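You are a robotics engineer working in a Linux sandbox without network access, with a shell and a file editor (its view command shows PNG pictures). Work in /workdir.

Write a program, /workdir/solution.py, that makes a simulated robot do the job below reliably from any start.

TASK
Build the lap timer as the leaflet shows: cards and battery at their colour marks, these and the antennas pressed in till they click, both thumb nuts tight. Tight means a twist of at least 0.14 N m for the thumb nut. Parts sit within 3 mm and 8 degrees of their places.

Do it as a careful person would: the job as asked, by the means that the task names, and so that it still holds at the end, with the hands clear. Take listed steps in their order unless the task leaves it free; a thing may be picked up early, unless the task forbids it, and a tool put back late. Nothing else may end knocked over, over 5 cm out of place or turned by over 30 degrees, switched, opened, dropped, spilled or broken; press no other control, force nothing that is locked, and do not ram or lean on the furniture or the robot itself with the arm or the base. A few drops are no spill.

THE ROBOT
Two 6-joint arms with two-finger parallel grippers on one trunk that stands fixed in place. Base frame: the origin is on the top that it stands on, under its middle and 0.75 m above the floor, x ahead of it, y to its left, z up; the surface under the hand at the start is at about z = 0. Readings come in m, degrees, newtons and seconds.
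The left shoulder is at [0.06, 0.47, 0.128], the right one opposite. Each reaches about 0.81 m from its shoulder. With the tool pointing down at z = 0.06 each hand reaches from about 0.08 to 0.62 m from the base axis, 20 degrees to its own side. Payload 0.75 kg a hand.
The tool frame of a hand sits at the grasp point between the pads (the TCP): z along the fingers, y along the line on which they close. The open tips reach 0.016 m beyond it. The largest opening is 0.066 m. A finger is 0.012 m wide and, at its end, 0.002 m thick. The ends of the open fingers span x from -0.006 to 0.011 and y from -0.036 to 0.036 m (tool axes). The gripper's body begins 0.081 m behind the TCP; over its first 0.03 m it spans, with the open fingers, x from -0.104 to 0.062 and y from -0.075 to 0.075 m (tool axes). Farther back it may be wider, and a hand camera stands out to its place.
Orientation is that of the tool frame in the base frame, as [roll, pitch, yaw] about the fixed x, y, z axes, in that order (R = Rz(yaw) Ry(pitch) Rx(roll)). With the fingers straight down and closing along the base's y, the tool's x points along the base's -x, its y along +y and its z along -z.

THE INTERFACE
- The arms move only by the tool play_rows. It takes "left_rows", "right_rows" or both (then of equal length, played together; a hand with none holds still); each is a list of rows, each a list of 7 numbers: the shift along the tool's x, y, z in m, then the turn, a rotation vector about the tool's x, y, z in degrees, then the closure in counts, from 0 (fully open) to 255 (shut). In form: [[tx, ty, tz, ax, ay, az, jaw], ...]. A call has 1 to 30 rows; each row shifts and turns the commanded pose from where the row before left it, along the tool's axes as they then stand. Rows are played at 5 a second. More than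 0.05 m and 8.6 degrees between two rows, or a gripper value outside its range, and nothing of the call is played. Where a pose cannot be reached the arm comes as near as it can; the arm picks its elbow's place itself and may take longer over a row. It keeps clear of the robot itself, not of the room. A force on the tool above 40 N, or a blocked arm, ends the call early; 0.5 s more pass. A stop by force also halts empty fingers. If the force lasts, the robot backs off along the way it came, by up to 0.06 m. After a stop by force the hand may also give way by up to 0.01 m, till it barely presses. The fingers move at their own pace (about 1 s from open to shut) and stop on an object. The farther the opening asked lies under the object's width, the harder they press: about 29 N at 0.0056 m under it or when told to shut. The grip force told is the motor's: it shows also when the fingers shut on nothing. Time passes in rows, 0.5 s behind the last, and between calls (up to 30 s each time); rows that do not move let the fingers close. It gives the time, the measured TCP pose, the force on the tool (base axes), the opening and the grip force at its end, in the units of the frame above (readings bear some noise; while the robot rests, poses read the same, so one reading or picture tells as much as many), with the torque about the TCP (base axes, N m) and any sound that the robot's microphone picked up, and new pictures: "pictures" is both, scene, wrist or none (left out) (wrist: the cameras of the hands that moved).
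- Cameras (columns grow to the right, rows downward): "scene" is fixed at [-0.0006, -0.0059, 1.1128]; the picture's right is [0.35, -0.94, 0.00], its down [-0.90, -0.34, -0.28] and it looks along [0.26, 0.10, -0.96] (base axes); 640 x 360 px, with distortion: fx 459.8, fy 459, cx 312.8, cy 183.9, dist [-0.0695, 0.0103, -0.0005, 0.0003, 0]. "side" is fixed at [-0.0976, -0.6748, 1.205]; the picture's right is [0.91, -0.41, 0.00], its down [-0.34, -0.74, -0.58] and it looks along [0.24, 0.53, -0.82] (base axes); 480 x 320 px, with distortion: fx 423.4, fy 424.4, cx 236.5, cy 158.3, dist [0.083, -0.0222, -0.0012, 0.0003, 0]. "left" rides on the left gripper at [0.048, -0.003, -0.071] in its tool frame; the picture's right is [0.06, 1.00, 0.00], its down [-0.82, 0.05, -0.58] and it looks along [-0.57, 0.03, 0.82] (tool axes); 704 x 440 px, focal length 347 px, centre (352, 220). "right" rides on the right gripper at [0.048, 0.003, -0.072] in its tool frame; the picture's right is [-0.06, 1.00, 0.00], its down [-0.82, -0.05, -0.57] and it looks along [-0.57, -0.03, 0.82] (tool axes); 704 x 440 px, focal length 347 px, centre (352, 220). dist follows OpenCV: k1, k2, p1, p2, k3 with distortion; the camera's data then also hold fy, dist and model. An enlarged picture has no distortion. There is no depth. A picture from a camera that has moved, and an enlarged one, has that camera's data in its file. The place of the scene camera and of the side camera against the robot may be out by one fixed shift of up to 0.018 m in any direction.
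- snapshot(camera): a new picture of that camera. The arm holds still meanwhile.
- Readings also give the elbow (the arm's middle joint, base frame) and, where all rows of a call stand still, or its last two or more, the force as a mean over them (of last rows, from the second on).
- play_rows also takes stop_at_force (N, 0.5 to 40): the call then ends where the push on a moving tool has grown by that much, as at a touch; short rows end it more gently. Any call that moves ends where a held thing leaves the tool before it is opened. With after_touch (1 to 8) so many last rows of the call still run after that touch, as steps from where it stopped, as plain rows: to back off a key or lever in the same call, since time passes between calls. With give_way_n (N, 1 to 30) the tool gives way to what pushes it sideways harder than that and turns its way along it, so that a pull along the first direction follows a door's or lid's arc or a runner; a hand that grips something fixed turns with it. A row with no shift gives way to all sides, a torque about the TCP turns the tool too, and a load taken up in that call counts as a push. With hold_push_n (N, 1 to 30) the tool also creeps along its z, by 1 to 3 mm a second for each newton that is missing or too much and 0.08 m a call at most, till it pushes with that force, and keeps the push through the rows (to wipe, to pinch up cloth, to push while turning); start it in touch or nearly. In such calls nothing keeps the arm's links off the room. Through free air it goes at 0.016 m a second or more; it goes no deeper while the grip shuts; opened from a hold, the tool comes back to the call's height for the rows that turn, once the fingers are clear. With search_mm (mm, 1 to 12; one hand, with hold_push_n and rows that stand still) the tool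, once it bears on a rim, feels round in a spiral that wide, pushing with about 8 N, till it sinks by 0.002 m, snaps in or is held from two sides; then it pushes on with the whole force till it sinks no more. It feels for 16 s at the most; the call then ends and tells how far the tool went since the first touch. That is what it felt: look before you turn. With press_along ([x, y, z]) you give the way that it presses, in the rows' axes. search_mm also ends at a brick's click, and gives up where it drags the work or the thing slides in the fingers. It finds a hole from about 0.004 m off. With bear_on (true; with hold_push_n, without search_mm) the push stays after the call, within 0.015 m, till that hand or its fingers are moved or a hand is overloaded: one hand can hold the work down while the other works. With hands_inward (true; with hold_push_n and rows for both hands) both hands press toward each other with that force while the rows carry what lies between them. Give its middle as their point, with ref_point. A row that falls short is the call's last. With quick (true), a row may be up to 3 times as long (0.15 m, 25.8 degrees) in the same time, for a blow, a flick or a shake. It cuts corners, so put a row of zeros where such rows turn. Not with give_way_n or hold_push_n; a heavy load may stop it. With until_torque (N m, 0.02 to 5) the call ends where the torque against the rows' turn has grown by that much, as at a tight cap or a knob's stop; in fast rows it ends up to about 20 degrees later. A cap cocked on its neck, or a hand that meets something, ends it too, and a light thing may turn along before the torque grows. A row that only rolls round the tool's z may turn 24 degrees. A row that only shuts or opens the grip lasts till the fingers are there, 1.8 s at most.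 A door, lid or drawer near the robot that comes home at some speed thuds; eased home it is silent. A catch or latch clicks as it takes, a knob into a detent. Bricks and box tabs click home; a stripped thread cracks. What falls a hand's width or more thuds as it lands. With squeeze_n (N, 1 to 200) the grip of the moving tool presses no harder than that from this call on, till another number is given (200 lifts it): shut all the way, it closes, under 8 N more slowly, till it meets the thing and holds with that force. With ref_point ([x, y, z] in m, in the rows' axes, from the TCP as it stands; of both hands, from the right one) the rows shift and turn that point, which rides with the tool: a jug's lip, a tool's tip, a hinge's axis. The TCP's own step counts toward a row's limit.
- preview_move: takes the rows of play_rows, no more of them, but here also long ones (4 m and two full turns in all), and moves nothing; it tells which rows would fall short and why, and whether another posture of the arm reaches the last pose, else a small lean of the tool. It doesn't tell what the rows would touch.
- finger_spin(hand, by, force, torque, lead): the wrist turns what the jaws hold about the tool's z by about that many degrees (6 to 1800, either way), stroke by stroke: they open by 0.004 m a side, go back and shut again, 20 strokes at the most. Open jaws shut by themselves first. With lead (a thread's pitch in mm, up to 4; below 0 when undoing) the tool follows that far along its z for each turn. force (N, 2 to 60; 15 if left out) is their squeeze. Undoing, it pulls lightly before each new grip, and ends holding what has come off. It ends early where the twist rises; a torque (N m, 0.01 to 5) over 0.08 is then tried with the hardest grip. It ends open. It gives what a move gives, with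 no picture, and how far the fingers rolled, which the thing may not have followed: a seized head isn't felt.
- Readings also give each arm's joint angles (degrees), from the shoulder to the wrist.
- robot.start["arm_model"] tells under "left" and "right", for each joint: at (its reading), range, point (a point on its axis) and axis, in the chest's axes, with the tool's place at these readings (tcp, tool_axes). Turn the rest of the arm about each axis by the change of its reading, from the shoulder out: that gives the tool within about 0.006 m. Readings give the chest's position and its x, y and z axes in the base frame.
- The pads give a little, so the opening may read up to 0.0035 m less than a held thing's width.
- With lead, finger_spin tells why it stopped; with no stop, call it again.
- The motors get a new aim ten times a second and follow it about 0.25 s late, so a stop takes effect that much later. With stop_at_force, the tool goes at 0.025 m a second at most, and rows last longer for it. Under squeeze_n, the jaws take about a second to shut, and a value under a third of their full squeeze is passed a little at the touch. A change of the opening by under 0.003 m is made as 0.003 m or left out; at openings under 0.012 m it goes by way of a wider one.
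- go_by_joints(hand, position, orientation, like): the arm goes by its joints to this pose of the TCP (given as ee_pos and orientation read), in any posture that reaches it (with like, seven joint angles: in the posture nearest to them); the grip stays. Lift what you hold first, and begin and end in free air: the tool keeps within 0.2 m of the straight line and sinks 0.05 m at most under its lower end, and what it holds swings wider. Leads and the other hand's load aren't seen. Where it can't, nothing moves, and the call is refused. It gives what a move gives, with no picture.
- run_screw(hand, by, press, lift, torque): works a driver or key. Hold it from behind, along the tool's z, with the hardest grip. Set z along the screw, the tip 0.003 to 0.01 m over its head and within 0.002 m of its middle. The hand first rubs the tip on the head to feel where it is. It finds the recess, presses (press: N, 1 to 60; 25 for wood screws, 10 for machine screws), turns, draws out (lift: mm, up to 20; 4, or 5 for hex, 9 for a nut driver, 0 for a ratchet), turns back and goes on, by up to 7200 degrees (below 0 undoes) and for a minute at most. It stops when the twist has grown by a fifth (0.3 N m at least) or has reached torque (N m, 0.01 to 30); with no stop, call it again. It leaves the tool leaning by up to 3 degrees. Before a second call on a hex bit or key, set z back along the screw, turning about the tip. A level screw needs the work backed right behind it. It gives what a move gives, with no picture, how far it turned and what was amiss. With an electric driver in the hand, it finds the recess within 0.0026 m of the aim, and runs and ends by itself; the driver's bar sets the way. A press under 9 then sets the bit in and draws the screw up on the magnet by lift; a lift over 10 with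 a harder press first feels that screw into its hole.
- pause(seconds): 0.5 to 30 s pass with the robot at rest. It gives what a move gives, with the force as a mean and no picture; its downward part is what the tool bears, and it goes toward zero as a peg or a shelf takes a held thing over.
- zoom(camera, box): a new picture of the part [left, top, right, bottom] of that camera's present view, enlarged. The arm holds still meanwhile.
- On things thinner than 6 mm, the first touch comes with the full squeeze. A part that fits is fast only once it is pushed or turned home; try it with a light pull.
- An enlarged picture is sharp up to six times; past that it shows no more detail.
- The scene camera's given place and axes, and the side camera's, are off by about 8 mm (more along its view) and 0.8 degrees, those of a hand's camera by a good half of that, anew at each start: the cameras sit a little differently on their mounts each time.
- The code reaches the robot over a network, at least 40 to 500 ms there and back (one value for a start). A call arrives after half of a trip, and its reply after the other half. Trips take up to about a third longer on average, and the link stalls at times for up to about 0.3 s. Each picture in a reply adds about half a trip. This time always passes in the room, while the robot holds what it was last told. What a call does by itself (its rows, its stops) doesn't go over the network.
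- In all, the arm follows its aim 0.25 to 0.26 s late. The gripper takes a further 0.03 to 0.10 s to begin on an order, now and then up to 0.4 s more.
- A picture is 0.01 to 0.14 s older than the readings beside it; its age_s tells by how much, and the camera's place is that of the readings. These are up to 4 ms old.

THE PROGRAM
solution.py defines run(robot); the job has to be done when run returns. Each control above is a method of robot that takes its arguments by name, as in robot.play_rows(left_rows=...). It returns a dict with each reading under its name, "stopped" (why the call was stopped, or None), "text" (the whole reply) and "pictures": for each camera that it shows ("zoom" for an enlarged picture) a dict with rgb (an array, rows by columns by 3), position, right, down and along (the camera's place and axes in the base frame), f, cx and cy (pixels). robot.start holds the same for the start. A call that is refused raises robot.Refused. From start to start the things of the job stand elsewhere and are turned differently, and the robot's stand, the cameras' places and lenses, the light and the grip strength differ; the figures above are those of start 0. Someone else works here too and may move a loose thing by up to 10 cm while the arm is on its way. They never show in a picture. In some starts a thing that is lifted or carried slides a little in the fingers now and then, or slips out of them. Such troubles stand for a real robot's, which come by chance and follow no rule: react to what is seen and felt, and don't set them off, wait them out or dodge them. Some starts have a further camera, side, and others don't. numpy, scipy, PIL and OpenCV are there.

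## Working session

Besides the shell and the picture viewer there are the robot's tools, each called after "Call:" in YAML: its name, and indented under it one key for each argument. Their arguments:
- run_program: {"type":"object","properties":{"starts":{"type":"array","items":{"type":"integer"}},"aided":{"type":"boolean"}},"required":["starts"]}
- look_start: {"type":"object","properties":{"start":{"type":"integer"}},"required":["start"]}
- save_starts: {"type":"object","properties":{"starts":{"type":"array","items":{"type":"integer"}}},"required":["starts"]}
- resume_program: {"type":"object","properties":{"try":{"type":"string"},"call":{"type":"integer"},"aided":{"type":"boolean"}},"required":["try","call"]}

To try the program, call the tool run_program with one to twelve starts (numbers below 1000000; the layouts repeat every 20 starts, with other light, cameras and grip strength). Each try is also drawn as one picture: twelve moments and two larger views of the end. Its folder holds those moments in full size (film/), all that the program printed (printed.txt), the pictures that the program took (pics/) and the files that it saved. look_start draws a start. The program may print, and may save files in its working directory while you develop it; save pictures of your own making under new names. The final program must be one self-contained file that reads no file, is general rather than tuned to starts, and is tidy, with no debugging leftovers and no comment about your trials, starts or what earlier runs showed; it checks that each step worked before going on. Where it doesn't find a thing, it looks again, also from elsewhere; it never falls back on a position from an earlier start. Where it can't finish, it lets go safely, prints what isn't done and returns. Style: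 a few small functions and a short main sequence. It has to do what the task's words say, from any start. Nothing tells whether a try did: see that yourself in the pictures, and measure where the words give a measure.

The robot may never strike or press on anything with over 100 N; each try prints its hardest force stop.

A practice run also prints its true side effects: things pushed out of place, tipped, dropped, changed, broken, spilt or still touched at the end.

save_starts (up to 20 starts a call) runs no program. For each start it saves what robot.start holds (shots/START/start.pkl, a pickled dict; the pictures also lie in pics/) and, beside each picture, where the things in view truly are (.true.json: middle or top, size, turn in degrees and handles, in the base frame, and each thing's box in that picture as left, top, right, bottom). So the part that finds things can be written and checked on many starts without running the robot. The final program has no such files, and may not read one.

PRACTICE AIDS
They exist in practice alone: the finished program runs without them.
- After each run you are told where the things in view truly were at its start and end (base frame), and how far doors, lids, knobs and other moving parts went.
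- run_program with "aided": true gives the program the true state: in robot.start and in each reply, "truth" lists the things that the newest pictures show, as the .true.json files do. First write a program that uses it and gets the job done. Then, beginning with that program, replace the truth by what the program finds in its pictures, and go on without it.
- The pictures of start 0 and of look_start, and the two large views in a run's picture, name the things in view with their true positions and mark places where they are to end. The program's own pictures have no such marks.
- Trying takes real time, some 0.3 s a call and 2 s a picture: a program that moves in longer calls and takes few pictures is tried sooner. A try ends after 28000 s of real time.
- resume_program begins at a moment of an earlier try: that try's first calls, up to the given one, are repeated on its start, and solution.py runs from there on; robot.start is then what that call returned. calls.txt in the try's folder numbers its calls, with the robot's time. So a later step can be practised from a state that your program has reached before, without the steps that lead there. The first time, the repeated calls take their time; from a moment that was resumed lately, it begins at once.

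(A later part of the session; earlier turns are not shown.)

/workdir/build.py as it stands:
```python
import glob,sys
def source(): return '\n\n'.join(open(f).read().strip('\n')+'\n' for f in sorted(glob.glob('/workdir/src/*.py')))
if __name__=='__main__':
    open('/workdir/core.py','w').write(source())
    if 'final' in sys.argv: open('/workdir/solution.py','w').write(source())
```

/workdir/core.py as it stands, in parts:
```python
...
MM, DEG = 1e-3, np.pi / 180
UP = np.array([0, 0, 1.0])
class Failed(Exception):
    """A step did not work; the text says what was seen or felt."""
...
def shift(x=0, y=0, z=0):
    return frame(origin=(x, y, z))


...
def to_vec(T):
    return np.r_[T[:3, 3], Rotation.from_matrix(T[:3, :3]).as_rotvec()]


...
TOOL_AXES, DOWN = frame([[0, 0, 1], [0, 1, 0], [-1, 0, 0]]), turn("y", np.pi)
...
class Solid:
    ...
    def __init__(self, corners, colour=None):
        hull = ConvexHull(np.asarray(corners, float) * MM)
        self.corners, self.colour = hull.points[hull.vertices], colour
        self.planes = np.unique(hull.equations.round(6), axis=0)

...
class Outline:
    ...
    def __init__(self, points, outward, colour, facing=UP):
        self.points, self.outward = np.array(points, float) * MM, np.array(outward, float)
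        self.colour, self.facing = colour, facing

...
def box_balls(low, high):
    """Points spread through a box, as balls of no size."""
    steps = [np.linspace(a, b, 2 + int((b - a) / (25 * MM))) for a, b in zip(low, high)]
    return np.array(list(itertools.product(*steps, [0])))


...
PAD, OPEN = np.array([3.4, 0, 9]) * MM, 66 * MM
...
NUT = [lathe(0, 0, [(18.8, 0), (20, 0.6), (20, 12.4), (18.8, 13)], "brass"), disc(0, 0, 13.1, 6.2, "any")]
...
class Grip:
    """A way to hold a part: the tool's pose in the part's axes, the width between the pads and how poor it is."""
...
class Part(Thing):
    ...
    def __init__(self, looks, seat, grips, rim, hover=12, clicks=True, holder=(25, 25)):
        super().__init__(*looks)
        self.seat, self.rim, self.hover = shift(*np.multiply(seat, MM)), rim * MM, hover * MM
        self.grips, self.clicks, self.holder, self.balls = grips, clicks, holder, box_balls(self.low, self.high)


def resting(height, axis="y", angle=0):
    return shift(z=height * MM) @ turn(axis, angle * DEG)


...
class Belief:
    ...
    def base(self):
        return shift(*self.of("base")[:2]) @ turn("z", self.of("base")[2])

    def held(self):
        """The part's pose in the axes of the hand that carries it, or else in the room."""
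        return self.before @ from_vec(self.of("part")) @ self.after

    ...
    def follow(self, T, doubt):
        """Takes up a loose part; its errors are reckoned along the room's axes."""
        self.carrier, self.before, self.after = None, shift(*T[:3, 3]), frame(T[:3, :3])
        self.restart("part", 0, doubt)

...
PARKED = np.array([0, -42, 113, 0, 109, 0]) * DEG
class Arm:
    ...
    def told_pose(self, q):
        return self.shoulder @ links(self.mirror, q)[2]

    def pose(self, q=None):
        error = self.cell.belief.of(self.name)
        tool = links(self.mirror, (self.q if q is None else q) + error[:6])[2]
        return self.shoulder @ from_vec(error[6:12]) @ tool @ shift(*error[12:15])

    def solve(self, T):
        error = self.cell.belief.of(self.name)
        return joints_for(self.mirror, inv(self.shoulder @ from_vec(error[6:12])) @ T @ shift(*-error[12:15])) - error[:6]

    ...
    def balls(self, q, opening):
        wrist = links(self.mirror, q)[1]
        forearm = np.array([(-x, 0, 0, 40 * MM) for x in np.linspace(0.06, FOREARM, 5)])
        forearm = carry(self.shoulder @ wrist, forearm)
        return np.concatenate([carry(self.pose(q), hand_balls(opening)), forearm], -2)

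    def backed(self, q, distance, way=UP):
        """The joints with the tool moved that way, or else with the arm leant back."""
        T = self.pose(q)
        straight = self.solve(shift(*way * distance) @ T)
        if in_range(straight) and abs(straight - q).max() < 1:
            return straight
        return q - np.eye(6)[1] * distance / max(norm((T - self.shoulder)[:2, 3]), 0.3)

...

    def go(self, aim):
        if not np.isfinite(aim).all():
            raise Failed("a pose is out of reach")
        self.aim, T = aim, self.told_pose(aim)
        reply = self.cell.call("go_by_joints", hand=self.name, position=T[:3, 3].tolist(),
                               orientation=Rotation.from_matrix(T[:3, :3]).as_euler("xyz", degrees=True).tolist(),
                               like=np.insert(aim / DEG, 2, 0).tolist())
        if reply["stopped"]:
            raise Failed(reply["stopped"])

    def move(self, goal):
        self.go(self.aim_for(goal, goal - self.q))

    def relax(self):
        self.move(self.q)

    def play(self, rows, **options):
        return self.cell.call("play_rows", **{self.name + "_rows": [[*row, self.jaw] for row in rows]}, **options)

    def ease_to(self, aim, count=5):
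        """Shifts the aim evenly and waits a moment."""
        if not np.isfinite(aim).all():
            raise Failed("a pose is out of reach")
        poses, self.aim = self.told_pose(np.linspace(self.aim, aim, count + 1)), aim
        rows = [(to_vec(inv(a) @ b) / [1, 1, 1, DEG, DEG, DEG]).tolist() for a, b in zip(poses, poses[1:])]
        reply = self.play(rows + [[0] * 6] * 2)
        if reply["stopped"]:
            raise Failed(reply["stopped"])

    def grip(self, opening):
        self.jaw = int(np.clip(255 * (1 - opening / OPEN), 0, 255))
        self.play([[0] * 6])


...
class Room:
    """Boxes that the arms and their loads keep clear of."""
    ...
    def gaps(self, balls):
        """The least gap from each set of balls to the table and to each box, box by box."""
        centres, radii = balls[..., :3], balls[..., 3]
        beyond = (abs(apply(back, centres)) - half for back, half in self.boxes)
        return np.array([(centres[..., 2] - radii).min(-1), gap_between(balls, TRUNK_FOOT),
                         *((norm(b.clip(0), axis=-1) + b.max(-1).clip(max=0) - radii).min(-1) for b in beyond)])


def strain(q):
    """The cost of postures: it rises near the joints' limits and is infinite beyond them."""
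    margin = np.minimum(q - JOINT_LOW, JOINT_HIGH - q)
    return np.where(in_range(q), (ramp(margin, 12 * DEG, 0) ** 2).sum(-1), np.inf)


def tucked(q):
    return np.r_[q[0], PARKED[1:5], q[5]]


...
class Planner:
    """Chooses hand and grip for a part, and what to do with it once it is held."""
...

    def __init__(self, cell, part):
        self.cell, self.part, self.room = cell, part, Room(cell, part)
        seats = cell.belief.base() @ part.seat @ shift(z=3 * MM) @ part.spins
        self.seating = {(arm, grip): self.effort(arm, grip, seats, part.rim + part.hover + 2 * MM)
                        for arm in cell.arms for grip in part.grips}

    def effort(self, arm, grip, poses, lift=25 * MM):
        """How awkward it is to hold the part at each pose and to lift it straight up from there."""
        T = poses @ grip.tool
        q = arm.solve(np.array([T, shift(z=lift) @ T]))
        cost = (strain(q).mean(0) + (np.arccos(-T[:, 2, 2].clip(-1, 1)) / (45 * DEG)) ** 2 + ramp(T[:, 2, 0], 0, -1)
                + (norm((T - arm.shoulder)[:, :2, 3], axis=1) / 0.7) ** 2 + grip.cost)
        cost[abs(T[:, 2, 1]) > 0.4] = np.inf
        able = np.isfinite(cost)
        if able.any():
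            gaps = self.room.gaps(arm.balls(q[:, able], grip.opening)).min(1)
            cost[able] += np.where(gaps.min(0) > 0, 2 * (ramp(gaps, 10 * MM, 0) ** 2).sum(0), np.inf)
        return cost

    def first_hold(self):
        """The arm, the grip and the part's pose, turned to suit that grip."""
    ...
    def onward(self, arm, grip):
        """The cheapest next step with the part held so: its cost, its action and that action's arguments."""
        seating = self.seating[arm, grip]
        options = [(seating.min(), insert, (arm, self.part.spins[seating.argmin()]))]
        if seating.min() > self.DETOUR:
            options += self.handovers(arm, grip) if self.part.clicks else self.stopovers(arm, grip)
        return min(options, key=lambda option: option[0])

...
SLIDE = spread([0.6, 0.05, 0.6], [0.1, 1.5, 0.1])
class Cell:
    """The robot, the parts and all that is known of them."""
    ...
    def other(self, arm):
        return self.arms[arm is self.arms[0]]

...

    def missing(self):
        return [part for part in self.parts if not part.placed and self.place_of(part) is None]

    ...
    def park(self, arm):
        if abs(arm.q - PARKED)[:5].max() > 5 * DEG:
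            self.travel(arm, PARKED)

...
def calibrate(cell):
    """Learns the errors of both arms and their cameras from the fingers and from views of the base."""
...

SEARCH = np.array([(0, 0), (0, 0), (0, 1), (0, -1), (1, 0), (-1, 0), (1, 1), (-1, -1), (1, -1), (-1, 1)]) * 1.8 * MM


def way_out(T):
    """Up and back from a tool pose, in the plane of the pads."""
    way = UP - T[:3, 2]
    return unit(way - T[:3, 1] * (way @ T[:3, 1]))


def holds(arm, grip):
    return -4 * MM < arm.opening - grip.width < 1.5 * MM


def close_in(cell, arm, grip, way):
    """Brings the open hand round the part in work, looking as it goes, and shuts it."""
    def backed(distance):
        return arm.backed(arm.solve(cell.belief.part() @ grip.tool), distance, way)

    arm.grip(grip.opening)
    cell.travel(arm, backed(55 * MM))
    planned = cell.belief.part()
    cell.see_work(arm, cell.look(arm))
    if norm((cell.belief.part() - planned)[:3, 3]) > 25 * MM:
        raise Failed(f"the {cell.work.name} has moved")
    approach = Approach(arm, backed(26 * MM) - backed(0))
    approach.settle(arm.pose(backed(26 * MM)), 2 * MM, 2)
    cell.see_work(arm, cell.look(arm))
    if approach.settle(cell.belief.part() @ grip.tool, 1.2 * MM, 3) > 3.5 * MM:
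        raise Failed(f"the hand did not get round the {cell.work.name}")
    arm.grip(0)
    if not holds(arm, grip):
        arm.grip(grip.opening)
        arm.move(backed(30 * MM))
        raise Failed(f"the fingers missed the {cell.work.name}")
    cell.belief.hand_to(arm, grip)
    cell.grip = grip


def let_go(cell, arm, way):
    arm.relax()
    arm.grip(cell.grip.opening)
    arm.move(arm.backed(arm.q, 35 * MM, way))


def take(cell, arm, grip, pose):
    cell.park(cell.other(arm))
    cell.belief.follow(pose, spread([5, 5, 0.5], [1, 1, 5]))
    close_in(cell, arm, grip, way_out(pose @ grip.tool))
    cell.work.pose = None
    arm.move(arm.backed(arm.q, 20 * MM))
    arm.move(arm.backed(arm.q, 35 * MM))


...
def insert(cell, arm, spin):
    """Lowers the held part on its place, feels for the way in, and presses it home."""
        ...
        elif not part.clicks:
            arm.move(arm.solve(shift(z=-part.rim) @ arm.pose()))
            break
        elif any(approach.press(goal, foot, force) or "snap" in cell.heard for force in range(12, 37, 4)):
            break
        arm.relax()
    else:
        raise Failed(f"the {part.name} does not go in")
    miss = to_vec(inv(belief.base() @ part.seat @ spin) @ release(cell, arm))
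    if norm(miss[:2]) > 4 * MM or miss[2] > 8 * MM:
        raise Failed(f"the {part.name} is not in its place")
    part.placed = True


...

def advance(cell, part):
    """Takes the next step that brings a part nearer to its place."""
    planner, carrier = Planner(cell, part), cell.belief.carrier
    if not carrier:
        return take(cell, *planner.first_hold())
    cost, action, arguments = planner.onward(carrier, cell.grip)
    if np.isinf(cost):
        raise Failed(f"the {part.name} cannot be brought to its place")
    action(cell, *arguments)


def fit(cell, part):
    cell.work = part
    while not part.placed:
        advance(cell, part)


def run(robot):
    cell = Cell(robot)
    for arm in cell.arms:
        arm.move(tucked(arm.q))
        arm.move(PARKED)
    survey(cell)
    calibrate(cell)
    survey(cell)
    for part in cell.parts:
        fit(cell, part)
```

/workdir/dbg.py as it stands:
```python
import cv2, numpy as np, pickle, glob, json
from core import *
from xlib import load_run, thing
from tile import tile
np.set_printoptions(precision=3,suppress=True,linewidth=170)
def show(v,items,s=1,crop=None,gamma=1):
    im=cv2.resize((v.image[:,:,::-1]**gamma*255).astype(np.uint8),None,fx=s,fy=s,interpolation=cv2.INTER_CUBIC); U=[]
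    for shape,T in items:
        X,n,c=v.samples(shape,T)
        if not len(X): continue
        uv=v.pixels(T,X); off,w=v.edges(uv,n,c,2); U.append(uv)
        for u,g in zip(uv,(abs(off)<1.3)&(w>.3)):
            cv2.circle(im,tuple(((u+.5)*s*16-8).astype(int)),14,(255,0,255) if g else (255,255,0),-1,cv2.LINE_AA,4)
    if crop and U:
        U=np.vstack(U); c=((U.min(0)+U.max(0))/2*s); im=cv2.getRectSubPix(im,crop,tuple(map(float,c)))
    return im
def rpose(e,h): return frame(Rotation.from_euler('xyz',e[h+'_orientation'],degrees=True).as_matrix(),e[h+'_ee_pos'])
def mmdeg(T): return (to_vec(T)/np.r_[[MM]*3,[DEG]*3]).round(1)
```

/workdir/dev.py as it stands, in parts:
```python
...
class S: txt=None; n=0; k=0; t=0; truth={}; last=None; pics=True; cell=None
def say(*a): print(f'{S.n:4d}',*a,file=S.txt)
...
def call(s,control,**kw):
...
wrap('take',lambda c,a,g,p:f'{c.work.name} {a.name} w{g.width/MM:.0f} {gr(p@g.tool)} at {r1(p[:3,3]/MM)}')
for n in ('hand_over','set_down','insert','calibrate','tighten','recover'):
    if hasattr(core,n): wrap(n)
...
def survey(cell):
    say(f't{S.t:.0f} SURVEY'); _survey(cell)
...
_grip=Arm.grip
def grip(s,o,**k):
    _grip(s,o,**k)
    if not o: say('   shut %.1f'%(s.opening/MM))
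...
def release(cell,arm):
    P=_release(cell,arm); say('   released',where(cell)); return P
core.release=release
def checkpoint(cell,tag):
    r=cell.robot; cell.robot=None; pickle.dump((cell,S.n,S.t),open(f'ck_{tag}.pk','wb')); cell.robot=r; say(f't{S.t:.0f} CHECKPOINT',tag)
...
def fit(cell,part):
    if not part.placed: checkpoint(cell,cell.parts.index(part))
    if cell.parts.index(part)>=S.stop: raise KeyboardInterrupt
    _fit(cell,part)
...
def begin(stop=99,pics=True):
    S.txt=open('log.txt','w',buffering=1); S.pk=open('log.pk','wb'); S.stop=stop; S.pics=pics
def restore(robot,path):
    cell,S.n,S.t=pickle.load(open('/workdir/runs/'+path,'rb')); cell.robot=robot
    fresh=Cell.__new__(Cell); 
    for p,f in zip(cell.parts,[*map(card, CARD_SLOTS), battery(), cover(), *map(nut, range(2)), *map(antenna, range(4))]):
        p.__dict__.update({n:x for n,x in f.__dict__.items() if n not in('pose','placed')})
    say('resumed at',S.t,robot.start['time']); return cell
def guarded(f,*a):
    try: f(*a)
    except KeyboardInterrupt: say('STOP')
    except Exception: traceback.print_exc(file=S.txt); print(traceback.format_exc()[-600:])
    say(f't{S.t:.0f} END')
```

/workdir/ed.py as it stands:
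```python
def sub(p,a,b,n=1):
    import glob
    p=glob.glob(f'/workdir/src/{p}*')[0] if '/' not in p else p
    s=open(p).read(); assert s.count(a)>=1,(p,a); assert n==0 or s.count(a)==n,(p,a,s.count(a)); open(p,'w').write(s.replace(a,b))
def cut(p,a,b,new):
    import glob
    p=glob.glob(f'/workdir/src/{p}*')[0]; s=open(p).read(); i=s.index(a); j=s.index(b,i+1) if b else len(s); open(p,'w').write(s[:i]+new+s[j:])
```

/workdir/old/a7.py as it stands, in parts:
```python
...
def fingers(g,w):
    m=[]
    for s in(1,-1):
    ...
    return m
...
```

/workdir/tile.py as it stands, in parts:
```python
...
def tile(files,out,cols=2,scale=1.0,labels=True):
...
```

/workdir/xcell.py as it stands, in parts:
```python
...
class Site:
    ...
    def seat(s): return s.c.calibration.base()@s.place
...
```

```bash
cd /workdir; cat runs/017_start0/log.txt | head -70; echo; sed -n '/TAKE red/,$p' runs/017_start3/log.txt | grep -v '^ *File\|^    [a-z~]' | head -150
```

```text
   4 t7 SURVEY
  13    see base 435/512   -0.1 1.2 -5.5 0.0 -0.1 0.0 | res -0.1 0.9 -2.9 0.0 -0.0 0.0
  13   base 336.7 22.1 -89.6 | le_(472,2) re(255,308) ye(226,379) bl(267,273) or(240,344) ba_(204,136) co(449,397) th(118,-287) th(394,-186) an(330,-346) an(332,-298) an(336,-203) an(334,-250) missing []
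  13 t7 CALIBRATE 
  14    see fingers 107/112   5.5 -2.6 3.6 0.4 0.2 0.3 | res -0.0 -0.0 0.0 0.0 0.0 0.0
  17    see base 336/446   0.1 13.8 0.2 1.5 1.3 -0.2 | res -0.1 0.0 -0.1 0.0 0.0 0.0
  21    see base 433/512   -0.8 -4.3 -2.0 -0.8 0.4 -1.0 | res -0.0 0.0 -0.1 -0.0 0.0 -0.0
  24    see base 363/445   -0.9 0.7 -0.2 0.2 0.3 0.1 | res -0.0 0.0 -0.1 0.0 0.1 -0.0
  27    see base 451/512   0.7 -0.2 0.1 0.1 -0.1 -0.1 | res 0.0 0.0 -0.0 0.0 -0.0 0.0
  30    see base 366/441   0.0 0.1 -0.0 -0.0 -0.0 0.0 | res 0.0 0.0 -0.0 -0.0 -0.0 0.0
  33    see fingers 109/112   4.0 0.8 -5.3 -0.1 0.1 -0.0 | res 0.0 0.0 -0.0 -0.0 0.0 -0.0
  36    see base 415/512   -7.7 6.2 3.2 2.1 0.6 4.1 | res 0.2 0.5 -0.3 0.0 0.0 0.0
  40    see base 403/511   1.2 -1.2 0.1 0.1 -0.3 0.1 | res 0.0 -0.1 0.5 0.0 -0.1 0.0
  43    see base 412/504   -0.2 -0.9 0.1 -0.2 -0.0 -0.1 | res 0.0 -0.1 0.2 -0.0 -0.0 -0.0
  46    see base 428/503   -0.3 0.1 0.0 0.2 -0.1 0.1 | res -0.0 0.0 -0.1 0.0 -0.0 0.0
  49    see base 358/440   1.3 0.6 -1.3 0.0 0.1 -0.1 | res -0.0 -0.1 -0.2 -0.0 0.1 -0.0
  51 t93 SURVEY
  60    see base 430/512   -0.6 -0.4 -1.5 0.1 -0.0 0.3 | res -0.0 0.3 -1.0 0.0 -0.0 0.0
  60   base 345.7 17.8 -89.8 | le_(481,-2) re(265,305) ye(237,376) bl(277,269) or(251,341) ba_(213,132) co(460,392) th(126,-291) th(402,-191) an(337,-351) an(339,-303) an(342,-255) an(344,-207) missing []
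  60 t93 CHECKPOINT 0
  60 t93 TAKE red card left w34 tilt0 at 264.8 304.8 14.0
  64    see part 60/83  J0 1.1 -2.3 0.7 -0.4 0.5 -0.2 | res -0.1 -0.0 0.6 -0.2 0.2 -0.0
  67    land -0.0 -0.1 -0.5
  68    see part 95/118   -0.3 0.0 0.3 -0.2 0.5 0.3 | res -0.1 0.0 0.3 -0.1 0.2 0.1
  71    land -0.0 0.2 -0.1
  72    shut 32.8
  74 t129 INSERT 
  78    see base 102/118   0.1 0.2 0.2 0.0 0.0 -0.2 | res -0.0 -0.0 0.1 -0.0 0.0 -0.0
  78    see part 88/139  J0 -0.3 -0.1 -1.1 -0.4 1.4 0.3 | res 0.2 0.0 -0.6 -0.3 0.1 0.2
  82    land -0.5 -0.2 0.0
  83    see base 94/104   -0.0 -0.1 0.1 -0.0 0.0 -0.0 | res -0.0 -0.0 0.0 -0.0 0.0 -0.0
  83    see part 88/139  J0 0.3 -0.0 -0.6 -0.3 0.1 0.3 | res 0.2 0.0 -0.4 -0.3 0.0 0.2
  87    land -0.2 -0.4 0.7
  88    press 8 0.2 -0.4 3.4 tilt 0.0 F -1.4 2.3 9.0
  89    press 12 0.2 -0.3 2.5 tilt 0.0 F 1.0 0.2 12.3
  90   ! play_rows  snap
  90    press 16 -0.0 -0.4 -0.8 tilt 0.1 F 4.2 -4.1 13.1
  94    see part 67/90  J1 4.2 0.1 1.1 0.0 -10.0 0.3 | res -0.0 -0.0 0.2 -0.0 -0.4 0.0
  94    released -4.3 -0.5 0.1 tilt 9.6
  94 FAILED the red card is not in its place
Traceback (most recent call last):
  File "/workdir/dev.py", line 89, in guarded
    try: f(*a)
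         ~^^^^
  File "/workdir/core.py", line 1296, in run
    fit(cell, part)
    ~~~^^^^^^^^^^^^
  File "/workdir/dev.py", line 75, in fit
    _fit(cell,part)
    ~~~~^^^^^^^^^^^
  File "/workdir/core.py", line 1284, in fit
    advance(cell, part)
    ~~~~~~~^^^^^^^^^^^^
  File "/workdir/core.py", line 1278, in advance
    action(cell, *arguments)
    ~~~~~~^^^^^^^^^^^^^^^^^^
  File "/workdir/dev.py", line 35, in g
    say(f't{S.t:.0f}',name.upper(),describe(*a)); return f(*a,**k)
                                                         ~^^^^^^^^
  File "/workdir/core.py", line 1264, in insert
    raise Failed(f"the {part.name} is not in its place")
core.Failed: the red card is not in its place
  94 t152 END

  58 t95 TAKE red card left w34 tilt0 at 262.1 301.6 14.0
  61    see part 67/92  J0 2.7 -1.1 0.8 -0.2 0.9 -2.6 | res -0.2 -0.0 0.7 -0.1 0.5 -0.1
  64    land -0.2 -0.4 -0.0
  65    see part 106/137   0.0 0.1 -0.2 0.1 0.3 -0.1 | res 0.0 0.0 -0.1 0.0 0.1 -0.0
  68    land -0.3 -0.5 -0.7
  69    shut 32.6
  71 t128 INSERT 
  76    see base 97/116   -0.1 -0.9 0.5 -0.0 0.0 -0.2 | res -0.1 -0.0 0.3 0.0 0.0 -0.0
  76    see part 115/138   -0.4 0.1 -1.2 -0.1 1.5 -0.1 | res 0.2 0.0 -0.5 -0.1 0.1 -0.1
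  80    land -1.2 -0.3 0.0
  84    land -0.5 -0.5 -0.1
  88    land 0.5 0.3 -0.4
  89    see base 90/104   -0.2 0.1 0.3 -0.0 0.0 -0.1 | res -0.1 -0.0 0.1 -0.0 0.0 -0.0
  89    see part 111/137   0.3 0.0 -0.6 -0.1 0.0 -0.1 | res 0.1 0.0 -0.3 -0.1 0.0 -0.1
  93    land -0.8 -0.3 0.7
  94    press 8 -0.6 0.3 2.2 tilt 0.0 F 1.3 -2.5 8.2
  95   ! play_rows  snap
  95    press 12 -0.6 -0.0 0.0 tilt 0.0 F 1.3 -3.6 8.3
  99    see part 72/132  J0 -1.3 0.1 2.1 0.0 0.6 0.1 | res -0.3 -0.0 0.8 0.0 0.1 0.0
  99    released 0.5 -0.1 1.3 tilt 0.5
  99 t161 CHECKPOINT 1
  99 t161 TAKE yellow card left w34 tilt0 at 263.0 377.2 14.0
 103    see part 71/90   3.3 0.7 0.9 0.2 1.5 -2.6 | res -0.2 -0.0 0.8 0.1 0.7 -0.1
 107    land -0.6 -1.5 -0.5
 108    see part 119/153   -0.3 -0.3 0.4 0.3 0.9 -0.1 | res -0.1 -0.1 0.4 0.2 0.4 -0.0
 111    land -0.2 0.7 -0.1
 112    shut 32.6
 114 t179 INSERT 
 117    see base 84/119  J1 -0.0 -0.2 0.3 0.0 -0.0 -0.0 | res -0.0 -0.0 0.2 0.0 0.0 -0.0
 117    see part 114/139   0.1 0.0 -0.8 0.0 1.0 -0.1 | res 0.2 0.0 -0.4 0.0 0.1 -0.1
 121    land -1.7 -0.7 -0.5
 125    land 0.2 -0.2 0.5
 126    see base 82/124  J0 -0.0 0.1 0.1 0.0 -0.0 0.0 | res -0.0 -0.0 0.1 0.0 -0.0 0.0
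 126    see part 119/139   0.2 0.0 -0.5 -0.1 0.2 -0.1 | res 0.1 0.0 -0.3 -0.0 0.0 -0.1
 130    land 1.3 0.2 1.2
 131    press 8 0.9 0.4 3.4 tilt 0.3 F 1.4 -1.8 7.8
 132   ! play_rows  snap
 132    press 12 1.0 0.7 0.4 tilt 0.1 F 1.6 -3.0 8.5
 136    see part 72/109  J0 -0.1 0.6 2.1 -0.2 -2.6 -0.1 | res -0.2 -0.0 0.6 -0.0 -0.4 -0.0
 136    released 0.9 0.1 1.9 tilt 2.2
 136 t206 CHECKPOINT 2
 136 t206 TAKE blue card left w34 tilt0 at 260.9 263.9 14.0
 142    see part 66/91  J0 3.7 2.5 0.2 0.2 0.5 -1.0 | res -0.0 -0.0 0.2 0.1 0.2 -0.0
 146    land -0.5 -0.3 -0.5
 147    see part 106/136   -0.2 -0.0 -0.2 -0.1 0.1 -0.1 | res 0.0 0.0 -0.2 -0.0 -0.0 -0.0
 150    land -0.4 0.1 -0.2
 151    shut 32.6
 153 t227 INSERT 
 156    see base 104/154  J0 -0.0 0.4 -0.2 0.0 0.0 -0.0 | res -0.0 0.0 -0.1 -0.0 0.0 -0.0
 156    see part 120/138   0.4 -0.1 -0.3 -0.2 0.6 -0.0 | res 0.1 -0.0 -0.3 -0.1 0.1 -0.0
 160    land -1.3 -0.5 -0.3
 164    land 0.5 -0.2 0.3
 165    see base 89/131  J0 -0.3 -0.0 -0.0 0.0 0.0 0.0 | res -0.0 0.0 -0.0 0.0 0.0 0.0
 165    see part 118/137   0.2 0.0 -0.5 -0.2 0.2 -0.1 | res 0.1 0.0 -0.3 -0.1 0.1 -0.0
 169    land -0.6 -0.9 1.2
 170    press 8 -0.5 -0.1 2.7 tilt 0.1 F 0.6 -1.6 10.5
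 171   ! play_rows  snap
 171    press 12 -0.3 0.3 0.2 tilt 0.1 F 3.1 -3.5 9.7
 175    see part 77/132  J0 -0.7 0.1 0.8 -0.1 0.4 0.2 | res -0.1 -0.0 0.4 -0.0 0.1 0.0
 175    released 0.3 0.2 0.6 tilt 0.5
 175 t255 CHECKPOINT 3
 175 t255 TAKE orange card left w34 tilt0 at 262.3 339.8 14.0
 180    see part 88/104   5.0 4.6 0.7 0.0 1.2 -3.3 | res -0.2 -0.0 0.6 -0.0 0.6 -0.1
 184    land -0.7 -0.3 -0.5
 185    see part 136/149   -0.3 0.1 0.5 0.2 0.8 0.0 | res -0.2 -0.0 0.5 0.1 0.4 0.0
 188    land 0.0 -0.8 -0.0
 189    shut 32.8
 191 t274 INSERT 
 194    see base 125/180  J1 0.0 0.1 -0.2 -0.0 0.0 0.0 | res -0.1 0.0 -0.2 -0.0 0.0 0.0
 194    see part 114/136   -0.3 -0.0 -0.5 -0.3 1.1 0.1 | res 0.1 0.0 -0.2 -0.2 0.1 0.1
 198    land -1.2 -0.5 0.1
 202    land 0.3 -0.4 0.5
 203    see base 105/162  J0 -0.1 0.1 -0.1 -0.0 -0.0 -0.0 | res -0.0 0.0 -0.1 -0.0 -0.0 -0.0
 203    see part 111/137   0.2 0.0 -0.4 -0.2 0.1 0.1 | res 0.1 0.0 -0.2 -0.1 0.0 0.1
 207    land -1.2 -0.7 0.8
 208    press 8 -0.9 0.3 1.5 tilt 0.2 F 0.8 0.3 7.6
 209   ! play_rows  snap
 209    press 12 -0.6 0.4 -1.2 tilt 0.4 F 0.9 0.8 9.8
 213    see part 118/150   -1.5 0.1 2.3 -0.3 2.0 -0.1 | res -0.4 -0.0 1.1 -0.0 0.3 -0.0
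 213    released 0.5 0.3 0.1 tilt 1.5
 213 t302 CHECKPOINT 4
 213 t302 TAKE battery left w44 tilt0 at 188.6 223.7 11.0
 218    see part 149/190   -0.5 -0.3 -1.3 0.2 -0.3 -0.2 | res -0.5 0.0 -0.2 0.0 -0.1 -0.1
 221    land -1.1 0.1 -0.2
 222    see part 155/201   0.1 -0.0 -0.3 -0.1 0.0 0.2 | res -0.0 -0.0 -0.1 -0.0 0.1 0.1
 225    land -0.2 -0.2 -0.4
 226    shut 42.8
 228 t318 HAND_OVER 
 232    see part 146/199  J0 -0.3 0.1 0.3 0.1 0.4 -0.1 | res -0.0 0.0 -0.0 0.0 0.0 -0.1
 236    see part 102/121   0.2 -0.5 0.2 -0.3 -0.2 0.1 | res 0.0 -0.1 0.2 -0.2 -0.1 0.0
 239    land -0.8 0.5 2.6
 240    see part 124/143   0.2 0.1 -0.2 -0.3 -0.0 0.0 | res 0.0 0.1 -0.2 -0.3 0.1 0.0
 243 FAILED it found no way there; nothing moved
 242 REFUSED go_by_joints it found no way there; nothing moved
Traceback (most recent call last):
Refused: it found no way there; nothing moved

During handling of the above exception, another exception occurred:

Traceback (most recent call last):
core.Failed: it found no way there; nothing moved
 242 t338 END
```

```bash
cd /workdir && python3 tile.py v/a.jpg 2 0.65 runs/017_start0/d0094_part.jpg runs/017_start0/d0083_base.jpg runs/017_start3/d0236_part.jpg runs/017_start3/d0240_part.jpg; head -5 runs/017_start3/calls.txt | cut -c1-200; tail -2 runs/017_start3/calls.txt | cut -c1-200; ls -la --time-style=full-iso runs/017_start3/d0013_over.jpg runs/017_start3/log.txt | cut -c30-
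```

```text
1 1.7 s go_by_joints
2 3.5 s go_by_joints
3 5.6 s go_by_joints
4 7.4 s go_by_joints
5 7.6 s zoom
241 337.5 s go_by_joints
242 338.4 s go_by_joints
80 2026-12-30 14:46:17.411429170 +0000 runs/017_start3/d0013_over.jpg
59 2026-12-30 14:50:53.331843666 +0000 runs/017_start3/log.txt
```

View /workdir/v/a.jpg

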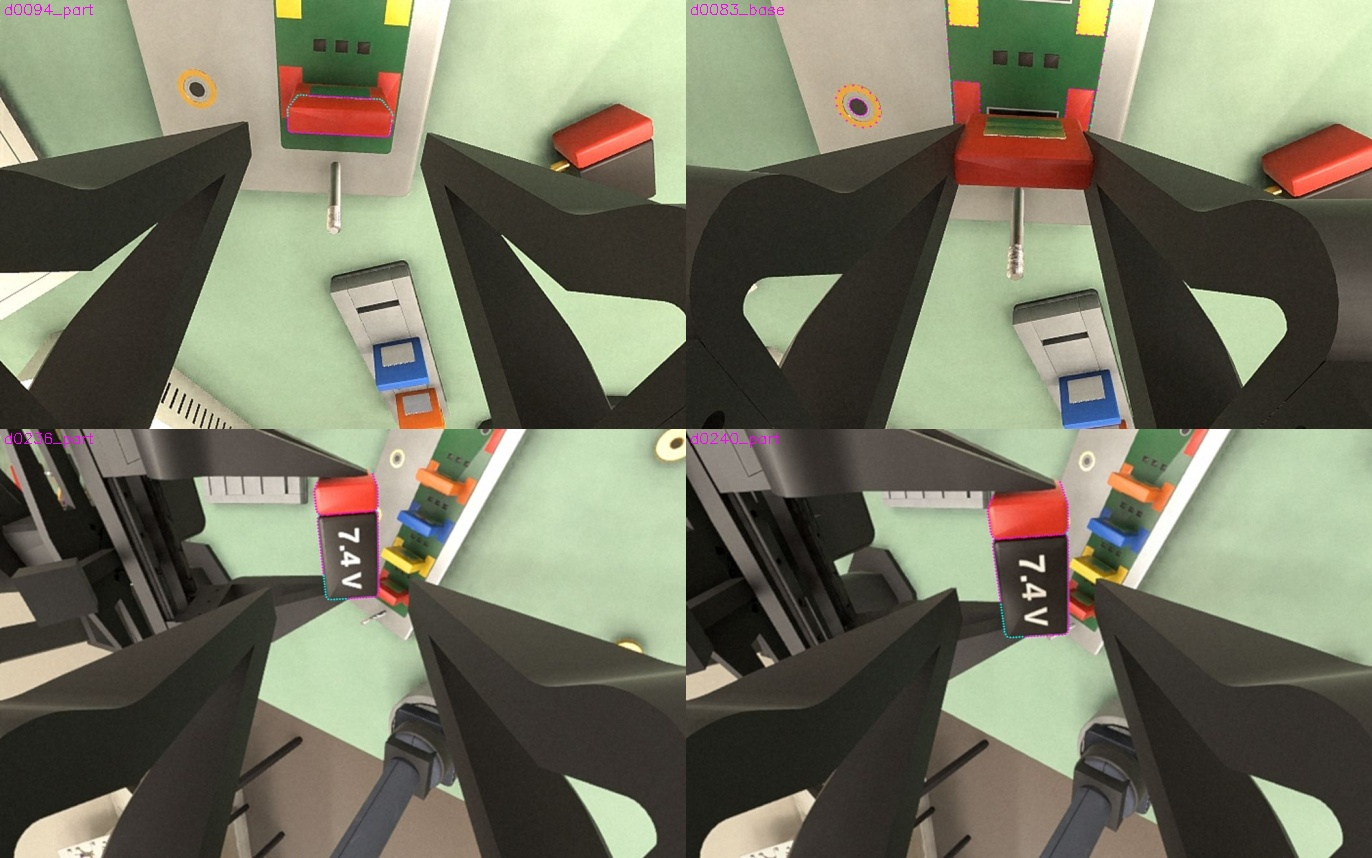

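```bash
cd /workdir && python3 - <<'E'
from ed import *
cut('5','    def go(self, aim):','    def move(self','''    def check(self, reply):
        if reply["stopped"]:
            self.aim = self.q
            raise Failed(reply["stopped"])

    def go(self, aim):
        """Goes by the joints, or in rows where that is refused, as close to the other hand."""
        if not np.isfinite(aim).all():
            raise Failed("a pose is out of reach")
        T = self.told_pose(aim)
        try:
            reply = self.cell.call("go_by_joints", hand=self.name, position=T[:3, 3].tolist(),
                                   orientation=Rotation.from_matrix(T[:3, :3]).as_euler("xyz", degrees=True).tolist(),
                                   like=np.insert(aim / DEG, 2, 0).tolist())
        except Failed:
            return self.ease_to(aim)
        self.aim = aim
        self.check(reply)

''')
cut('5','    def ease_to(self','    def grip(self','''    def ease_to(self, aim):
        """Shifts the aim evenly and waits a moment."""
        if not np.isfinite(aim).all():
            raise Failed("a pose is out of reach")
        poses = self.told_pose(np.linspace(self.aim, aim, int(np.clip(abs(aim - self.aim).max() / DEG, 6, 29))))
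        rows = [(to_vec(inv(a) @ b) / [1, 1, 1, DEG, DEG, DEG]).tolist() for a, b in zip(poses, poses[1:])]
        reply = self.play(rows + [[0] * 6] * 2)
        self.aim = aim
        self.check(reply)

''')
sub('5','''    def grip(self, opening):
        self.jaw = int(np.clip(255 * (1 - opening / OPEN), 0, 255))
        self.play([[0] * 6])
''','''    def grip(self, opening, squeeze=200):
        self.jaw = int(np.clip(255 * (1 - opening / OPEN), 0, 255))
        self.play([[0] * 6], squeeze_n=squeeze)
''')
# planner on the grip as it really is
cut('6','    def __init__(self, cell, part):\n        self.cell, self.part','    def effort(','''    def __init__(self, cell, part):
        self.cell, self.part, self.room = cell, part, Room(cell, part)
        self.seating = {(arm, grip): self.seating_effort(arm, grip) for arm in cell.arms for grip in part.grips}

    def seating_effort(self, arm, grip):
        seats = self.cell.belief.base() @ self.part.seat @ shift(z=3 * MM) @ self.part.spins
        return self.effort(arm, grip, seats, self.part.rim + self.part.hover + 2 * MM)

''')
sub('6','seating = self.seating[arm, grip]\n','seating = self.seating_effort(arm, grip)\n')
cut('9','''    miss = to_vec(inv(belief.base() @ part.seat @ spin) @ release''',None,'''    if part.clicks:
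        belief.follow(belief.part(), SLIDE)
        let_go(cell, arm, way_out(arm.pose()))
    else:
        miss = to_vec(inv(belief.base() @ part.seat @ spin) @ release(cell, arm))
        if norm(miss[:2]) > 4 * MM or miss[2] > 8 * MM:
            raise Failed(f"the {part.name} is not in its place")
    part.placed = True


def turning_post(cell):
    """The arm that has most room to turn the nut in work, and its rolls at the start and the end of a stroke."""
    options, room, rolls = [], Room(cell, cell.work), np.arange(-160, 161, 5) * DEG
    for arm in cell.arms:
        q = np.tile(arm.solve(cell.belief.part() @ shift(z=30 * MM) @ DOWN), (len(rolls), 1))
        q[:, 5] = rolls * arm.mirror
        clear = np.isfinite(strain(q)) & (room.gaps(arm.balls(q, NUT_OPENING)).min(0) > 12 * MM)
        for run in np.split(np.arange(len(rolls)), np.flatnonzero(np.diff(clear)) + 1):
            if clear[run[0]] and len(run) > 8:
                options.append((np.median(strain(q[run])) + 60 / len(run) + norm(q[0, 1]), arm, *q[run[[0, -1]], 5]))
    if not options:
        raise Failed(f"no hand has room to turn the {cell.work.name}")
    return min(options, key=lambda option: option[0])[1:]


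def stand_over(cell, arm, roll, height):
    """The posture with the wrist's axis on that of the nut in work and the TCP that high above the nut's seat."""
    x, y, _ = cell.belief.part()[:3, 3]
    return np.r_[arm.solve(shift(x, y, cell.work.seat[2, 3] + height) @ DOWN)[:5], roll]


def tighten(cell):
    raise NotImplementedError
''')
sub('9','''def way_out''','''NUT_OPENING = 30 * MM


def way_out''')
sub('9',' * 1.8 * MM\n\n\n',' * 1.8 * MM\n')
cut('A','def advance',None,'''def advance(cell, part):
    """Takes the next step that brings a part nearer to its place."""
    carrier = cell.belief.carrier
    if part.placed:
        return tighten(cell)
    if not carrier:
        if part.pose is None:
            raise Failed(f"the {part.name} is not to be seen")
        return take(cell, *Planner(cell, part).first_hold())
    cost, action, arguments = Planner(cell, part).onward(carrier, cell.present_grip())
    if np.isinf(cost):
        raise Failed(f"the {part.name} cannot be brought to its place")
    action(cell, *arguments)


def stand_back(cell):
    """Takes the strain off both arms, opens hands that carry nothing and draws them back."""
    belief = cell.belief
    if belief.carrier and not holds(belief.carrier, cell.grip):
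        belief.follow(belief.part(), SLIDE)
    for arm in sorted(cell.arms, key=lambda arm: arm is belief.carrier):
        if abs(arm.q - PARKED)[:5].max() > 5 * DEG:
            arm.relax()
            if arm is not belief.carrier:
                arm.grip(arm.opening + 10 * MM)
            arm.move(arm.backed(arm.q, 40 * MM, UP if arm is belief.carrier else -arm.pose()[:3, 2]))


def fit(cell, part):
    """Brings one part to its place; after a mishap it looks at everything anew and goes on from there."""
    cell.work, mishaps = part, 0
    while not part.done():
        try:
            if mishaps:
                stand_back(cell)
                survey(cell)
            while not part.done():
                advance(cell, part)
        except Failed as trouble:
            print(f"{part.name}: {trouble}")
            mishaps += 1
            if mishaps > 5:
                raise
            if cell.grip:
                cell.grip.cost += 0.7


def run(robot):
    cell = Cell(robot)
    for arm in cell.arms:
        arm.move(tucked(arm.q))
        arm.move(PARKED)
    survey(cell)
    calibrate(cell)
    survey(cell)
    for part in cell.parts:
        fit(cell, part)
    for arm in cell.arms:
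        cell.park(arm)
''')
sub('7','    def missing(self):','''    def present_grip(self):
        """The grip as it is now, after any sliding in the fingers."""
        return Grip(inv(self.belief.held()), self.grip.width, self.grip.cost)

    def missing(self):''')
sub('4','''self.grips, self.clicks, self.holder, self.balls = grips, clicks, holder, box_balls(self.low, self.high)
''','''self.grips, self.clicks, self.holder, self.balls = grips, clicks, holder, box_balls(self.low, self.high)
        self.slack = self.shape is NUT

    def done(self):
        return self.placed and not self.slack
''')
sub('9','''    cell.park(cell.other(arm))
    cell.belief.follow(pose,''','''    cell.grip = grip
    cell.park(cell.other(arm))
    cell.belief.follow(pose,''')
sub('/workdir/dev.py',"for n in ('hand_over','set_down','insert','calibrate','tighten','recover'):","for n in ('hand_over','set_down','insert','calibrate','tighten','stand_back'):")
sub('/workdir/dev.py',"def grip(s,o,**k):\n    _grip(s,o,**k)","def grip(s,o,*a,**k):\n    _grip(s,o,*a,**k)")
sub('/workdir/dev.py',"    except Exception: traceback.print_exc(file=S.txt); print(traceback.format_exc()[-600:])","    except Failed as e: say('GAVE UP',e)\n    except Exception: traceback.print_exc(file=S.txt)")
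sub('/workdir/dev.py',"def checkpoint(","""_tighten=core.tighten
def tighten(cell):
    checkpoint(cell,'n%d'%cell.parts.index(cell.work)); _tighten(cell)
core.tighten=tighten
def checkpoint(""")
sub('/workdir/dev.py',"    if not part.placed: checkpoint","    if not part.done(): checkpoint")
sub('/workdir/dev.py',"if n not in('pose','placed')})","if n not in('pose','placed','slack','shape')}); p.shape=f.shape")
E
python3 build.py; cat > solution.py <<'E'
import sys; sys.path.insert(0,'/workdir')
import dev,core
def t(cell):
    dev.checkpoint(cell,'n%d'%cell.parts.index(cell.work)); cell.work.slack=False
core.tighten=t
def run(robot):
    dev.begin(); dev.guarded(core.run,robot)
E
cat > lg.py <<'E'
"""brief view of logs: lg.py RUN [pattern]"""
import sys,glob,re
for d in sorted(glob.glob(f'/workdir/runs/{sys.argv[1]}*'),key=lambda d:int(d.split('start')[1])):
    out=[]; lands=0
    for l in open(d+'/log.txt'):
        w=l.split()
        if len(w)<2: continue
        if w[1]=='land': lands+=1
        elif 'TAKE' in l: out.append(f"\n  {w[0]} "+' '.join(w[3:w.index('at')]))
        elif w[1]=='press': out.append(f"p{w[2]}:{w[5]}" + (f"({w[3]},{w[4]})" if w[2] in('8','4') else ''))
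        elif w[1]=='!': out.append('['+' '.join(w[3:])[:70]+']')
        elif w[1] in('FAILED','GAVE','REFUSED'): out.append(f'<{w[0]} '+' '.join(w[1:])[:80]+'>')
        elif w[1] in('released','note'): out.append(' '.join(w[1:]))
        elif 'BAD' in l: out.append(f'BAD{w[0]}{w[2]}{w[3]}')
        elif len(w)>2 and w[2] in('HAND_OVER','SET_DOWN','SURVEY','TIGHTEN'): out.append(w[2][:4])
        elif len(w)>2 and w[2]=='END': out.append(f'END {w[0]} {w[1]} lands {lands}')
        elif 'Error' in l: out.append(l.strip())
    print(d.split('/')[-1],' '.join(out))
E
python3 -c "import dev"
```

```text
(no output)
```

Call:
run_program:
  starts: [0,3]
  aided: true

```text
start 0: the program ran to its end; ended at 558 s after 402 calls; force stops 0; side effects: lt cover is still touched; picture: runs/018_start0/film.png
truly, at the start (base frame, m): timer base middle [0.346, 0.02, 0.031], turned -90.0 degrees; timer cover middle [0.461, 0.395, 0.02], turned 115.0 degrees; receiver card middle [0.265, 0.308, 0.025], turned -159.0 degrees; receiver card middle [0.238, 0.379, 0.025], turned -159.0 degrees; receiver card middle [0.279, 0.273, 0.026], turned -159.0 degrees; receiver card middle [0.251, 0.344, 0.025], turned -159.0 degrees; timer battery middle [0.203, 0.129, 0.011], turned -56.0 degrees; thumb nut middle [0.401, -0.19, 0.007], turned 154.0 degrees; thumb nut middle [0.124, -0.289, 0.007], turned 78.0 degrees; antenna middle [0.342, -0.206, 0.043], turned 177.0 degrees; antenna middle [0.34, -0.253, 0.043], turned 177.0 degrees; antenna middle [0.337, -0.301, 0.043], turned 177.0 degrees; antenna middle [0.334, -0.349, 0.043], turned 177.0 degrees; antenna holder middle [0.338, -0.277, 0.007], turned -93.0 degrees; card holder middle [0.269,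 0.306, 0.007], turned -69.0 degrees; leaflet middle [0.577, 0.006, 0.133], turned -86.0 degrees
truly, at the end (base frame, m): timer base middle [0.346, 0.02, 0.031], turned -90.0 degrees; timer cover middle [0.326, 0.019, 0.099], turned 90.0 degrees; receiver card middle [0.327, 0.1, 0.031], turned -180.0 degrees; receiver card middle [0.327, 0.064, 0.029], turned -180.0 degrees; receiver card middle [0.327, 0.028, 0.03], turned 180.0 degrees; receiver card middle [0.327, -0.008, 0.029], turned -180.0 degrees; timer battery middle [0.326, -0.052, 0.03], turned 180.0 degrees; thumb nut middle [0.401, -0.19, 0.007], turned 154.0 degrees; thumb nut middle [0.124, -0.289, 0.007], turned 78.0 degrees; antenna middle [0.342, -0.206, 0.043], turned 177.0 degrees; antenna middle [0.34, -0.253, 0.043], turned 177.0 degrees; antenna middle [0.337, -0.301, 0.043], turned 177.0 degrees; antenna middle [0.334, -0.349, 0.043], turned 177.0 degrees; leaflet middle [0.577, 0.006, 0.133], turned -86.0 degrees; card holder middle [0.264, 0.306, 0.007], turned -68.0 degrees; antenna holder middle [0.338, -0.277, 0.007], turned -93.0 degrees
battery: the battery is not where it was
cover: the base is not where it was
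cover: the base is not where it was
cover: the base is not where it was
cover: the base is not where it was
cover: the base is not where it was
cover: the base is not where it was

start 3: the program ran to its end; ended at 531 s after 370 calls; force stops 0; side effects: lt cover is still touched; picture: runs/018_start3/film.png
truly, at the start (base frame, m): timer base middle [0.227, 0.052, 0.031], turned -23.0 degrees; timer cover middle [0.365, 0.319, 0.02], turned -96.0 degrees; receiver card middle [0.256, 0.305, 0.025], turned 179.0 degrees; receiver card middle [0.257, 0.381, 0.025], turned 179.0 degrees; receiver card middle [0.256, 0.268, 0.026], turned 180.0 degrees; receiver card middle [0.257, 0.344, 0.025], turned 180.0 degrees; timer battery middle [0.192, 0.219, 0.011], turned 57.0 degrees; thumb nut middle [0.265, -0.119, 0.007], turned 42.0 degrees; thumb nut middle [0.124, -0.131, 0.007], turned -134.0 degrees; antenna middle [0.378, -0.151, 0.043], turned 161.0 degrees; antenna middle [0.362, -0.197, 0.043], turned 161.0 degrees; antenna middle [0.346, -0.242, 0.043], turned 161.0 degrees; antenna middle [0.331, -0.287, 0.043], turned 161.0 degrees; antenna holder middle [0.354, -0.219, 0.007], turned -109.0 degrees; leaflet middle [0.547, 0.031, 0.133], turned -96.0 degrees; card holder middle [0.259, 0.302, 0.007], turned -90.0 degrees
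truly, at the end (base frame, m): timer base middle [0.227, 0.052, 0.031], turned -23.0 degrees; timer cover middle [0.218, 0.035, 0.098], turned -23.0 degrees; receiver card middle [0.147, 0.067, 0.03], turned -113.0 degrees; receiver card middle [0.18, 0.052, 0.029], turned -113.0 degrees; receiver card middle [0.213, 0.038, 0.029], turned -113.0 degrees; receiver card middle [0.246, 0.024, 0.029], turned -113.0 degrees; timer battery middle [0.286, 0.006, 0.029], turned -113.0 degrees; thumb nut middle [0.265, -0.119, 0.007], turned 42.0 degrees; thumb nut middle [0.124, -0.131, 0.007], turned -134.0 degrees; antenna middle [0.378, -0.151, 0.043], turned 161.0 degrees; antenna middle [0.362, -0.197, 0.043], turned 161.0 degrees; antenna middle [0.346, -0.242, 0.043], turned 161.0 degrees; antenna middle [0.331, -0.287, 0.043], turned 161.0 degrees; card holder middle [0.251, 0.304, 0.007], turned -90.0 degrees; antenna holder middle [0.354, -0.219, 0.007], turned -109.0 degrees; leaflet middle [0.547, 0.031, 0.133], turned -96.0 degrees
cover: the cover is not where it was
cover: the base is not where it was
cover: the base is not where it was
cover: the base is not where it was
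cover: the base is not where it was
cover: the base is not where it was
```

```bash
cd /workdir && python3 lg.py 018 | cut -c1-600; ls runs/018_start0/*.jpg | tail -22 | xargs -n1 basename | tr '\n' ' '; echo; ls runs/018_start3/*.jpg | tail -22 | xargs -n1 basename | tr '\n' ' '
```

```text
018_start0 SURV SURV 
  58 red card left w34 tilt0 p8:3.1(0.4,0.1) [snap] p12:0.7 
  94 yellow card left w34 tilt0 p8:1.6(0.2,-0.4) [snap] p12:-1.0 
  130 blue card left w34 tilt0 p8:4.2(0.4,-0.3) [snap] p12:-0.6 
  171 orange card left w34 tilt0 p8:2.7(0.8,0.0) [snap] p12:-1.1 
  205 battery left w44 tilt0 HAND BAD262part78/163 <262 FAILED the battery is not where it was> SURV p8:4.6(0.6,-1.3) [snap] p12:0.1 
  302 cover left w58 tilt0 BAD322base0/8 <322 FAILED the base is not where it was> SURV BAD338base0/8 <338 FAILED the base is not where it was> SURV BAD354base0/8 <354 FAILED the base is not where it was> SURV BAD370base0/8 <370 FAILED the base is not where it was> SURV BAD386base0/8 <386 FAILED the base is not where it was> SURV BAD402base0/8 <402 FAILED the base is not where it was> <402 GAVE UP the base is not where it was> END 402 t558 lands 34
018_start3 SURV SURV 
  62 red card left w34 tilt0 p8:2.3(0.3,0.4) [snap] p12:-0.0 
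  98 yellow card left w34 tilt0 p8:1.9(0.1,-0.2) [snap] p12:-0.4 
  129 blue card left w34 tilt0 p8:2.4(0.2,-0.1) [snap] p12:-0.8 
  166 orange card left w34 tilt0 p8:2.4(0.4,0.2) [snap] p12:-0.8 
  207 battery left w44 tilt0 HAND <237 FAILED it found no way there; nothing moved> <236 REFUSED go_by_joints it found no way there; nothing moved> p8:4.9(-0.2,-0.1) p12:2.7 [snap] p16:-0.7 
  264 cover left w58 tilt0 BAD270cover53/243 <270 FAILED the cover is not where it was> SURV 
  283 cover left w58 tilt0 BAD301base0/8 <301 FAILED the base is not where it was> SURV BAD318base0/8 <318 FAILED the base is not where it was> SURV BAD335base0/8 <335 FAILED the base is not where it was> SURV BAD352base0/8 <352 FAILED the base is not where it was> SURV BAD369base0/8 <369 FAILED the base is not where it was> <369 GAVE UP the base is not where it was> END 369 t531 lands 29
d0253_base.jpg d0253_part.jpg d0262_base.jpg d0262_part.jpg d0276_over.jpg d0280_base.jpg d0280_part.jpg d0293_base.jpg d0293_part.jpg d0308_cover.jpg d0312_cover.jpg d0322_base.jpg d0335_over.jpg d0338_base.jpg d0351_over.jpg d0354_base.jpg d0367_over.jpg d0370_base.jpg d0383_over.jpg d0386_base.jpg d0399_over.jpg d0402_base.jpg 
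d0212_part.jpg d0216_part.jpg d0226_part.jpg d0230_part.jpg d0234_part.jpg d0245_base.jpg d0245_part.jpg d0254_base.jpg d0254_part.jpg d0270_cover.jpg d0283_over.jpg d0286_cover.jpg d0290_cover.jpg d0301_base.jpg d0314_over.jpg d0318_base.jpg d0331_over.jpg d0335_base.jpg d0348_over.jpg d0352_base.jpg d0365_over.jpg d0369_base.jpg 
```

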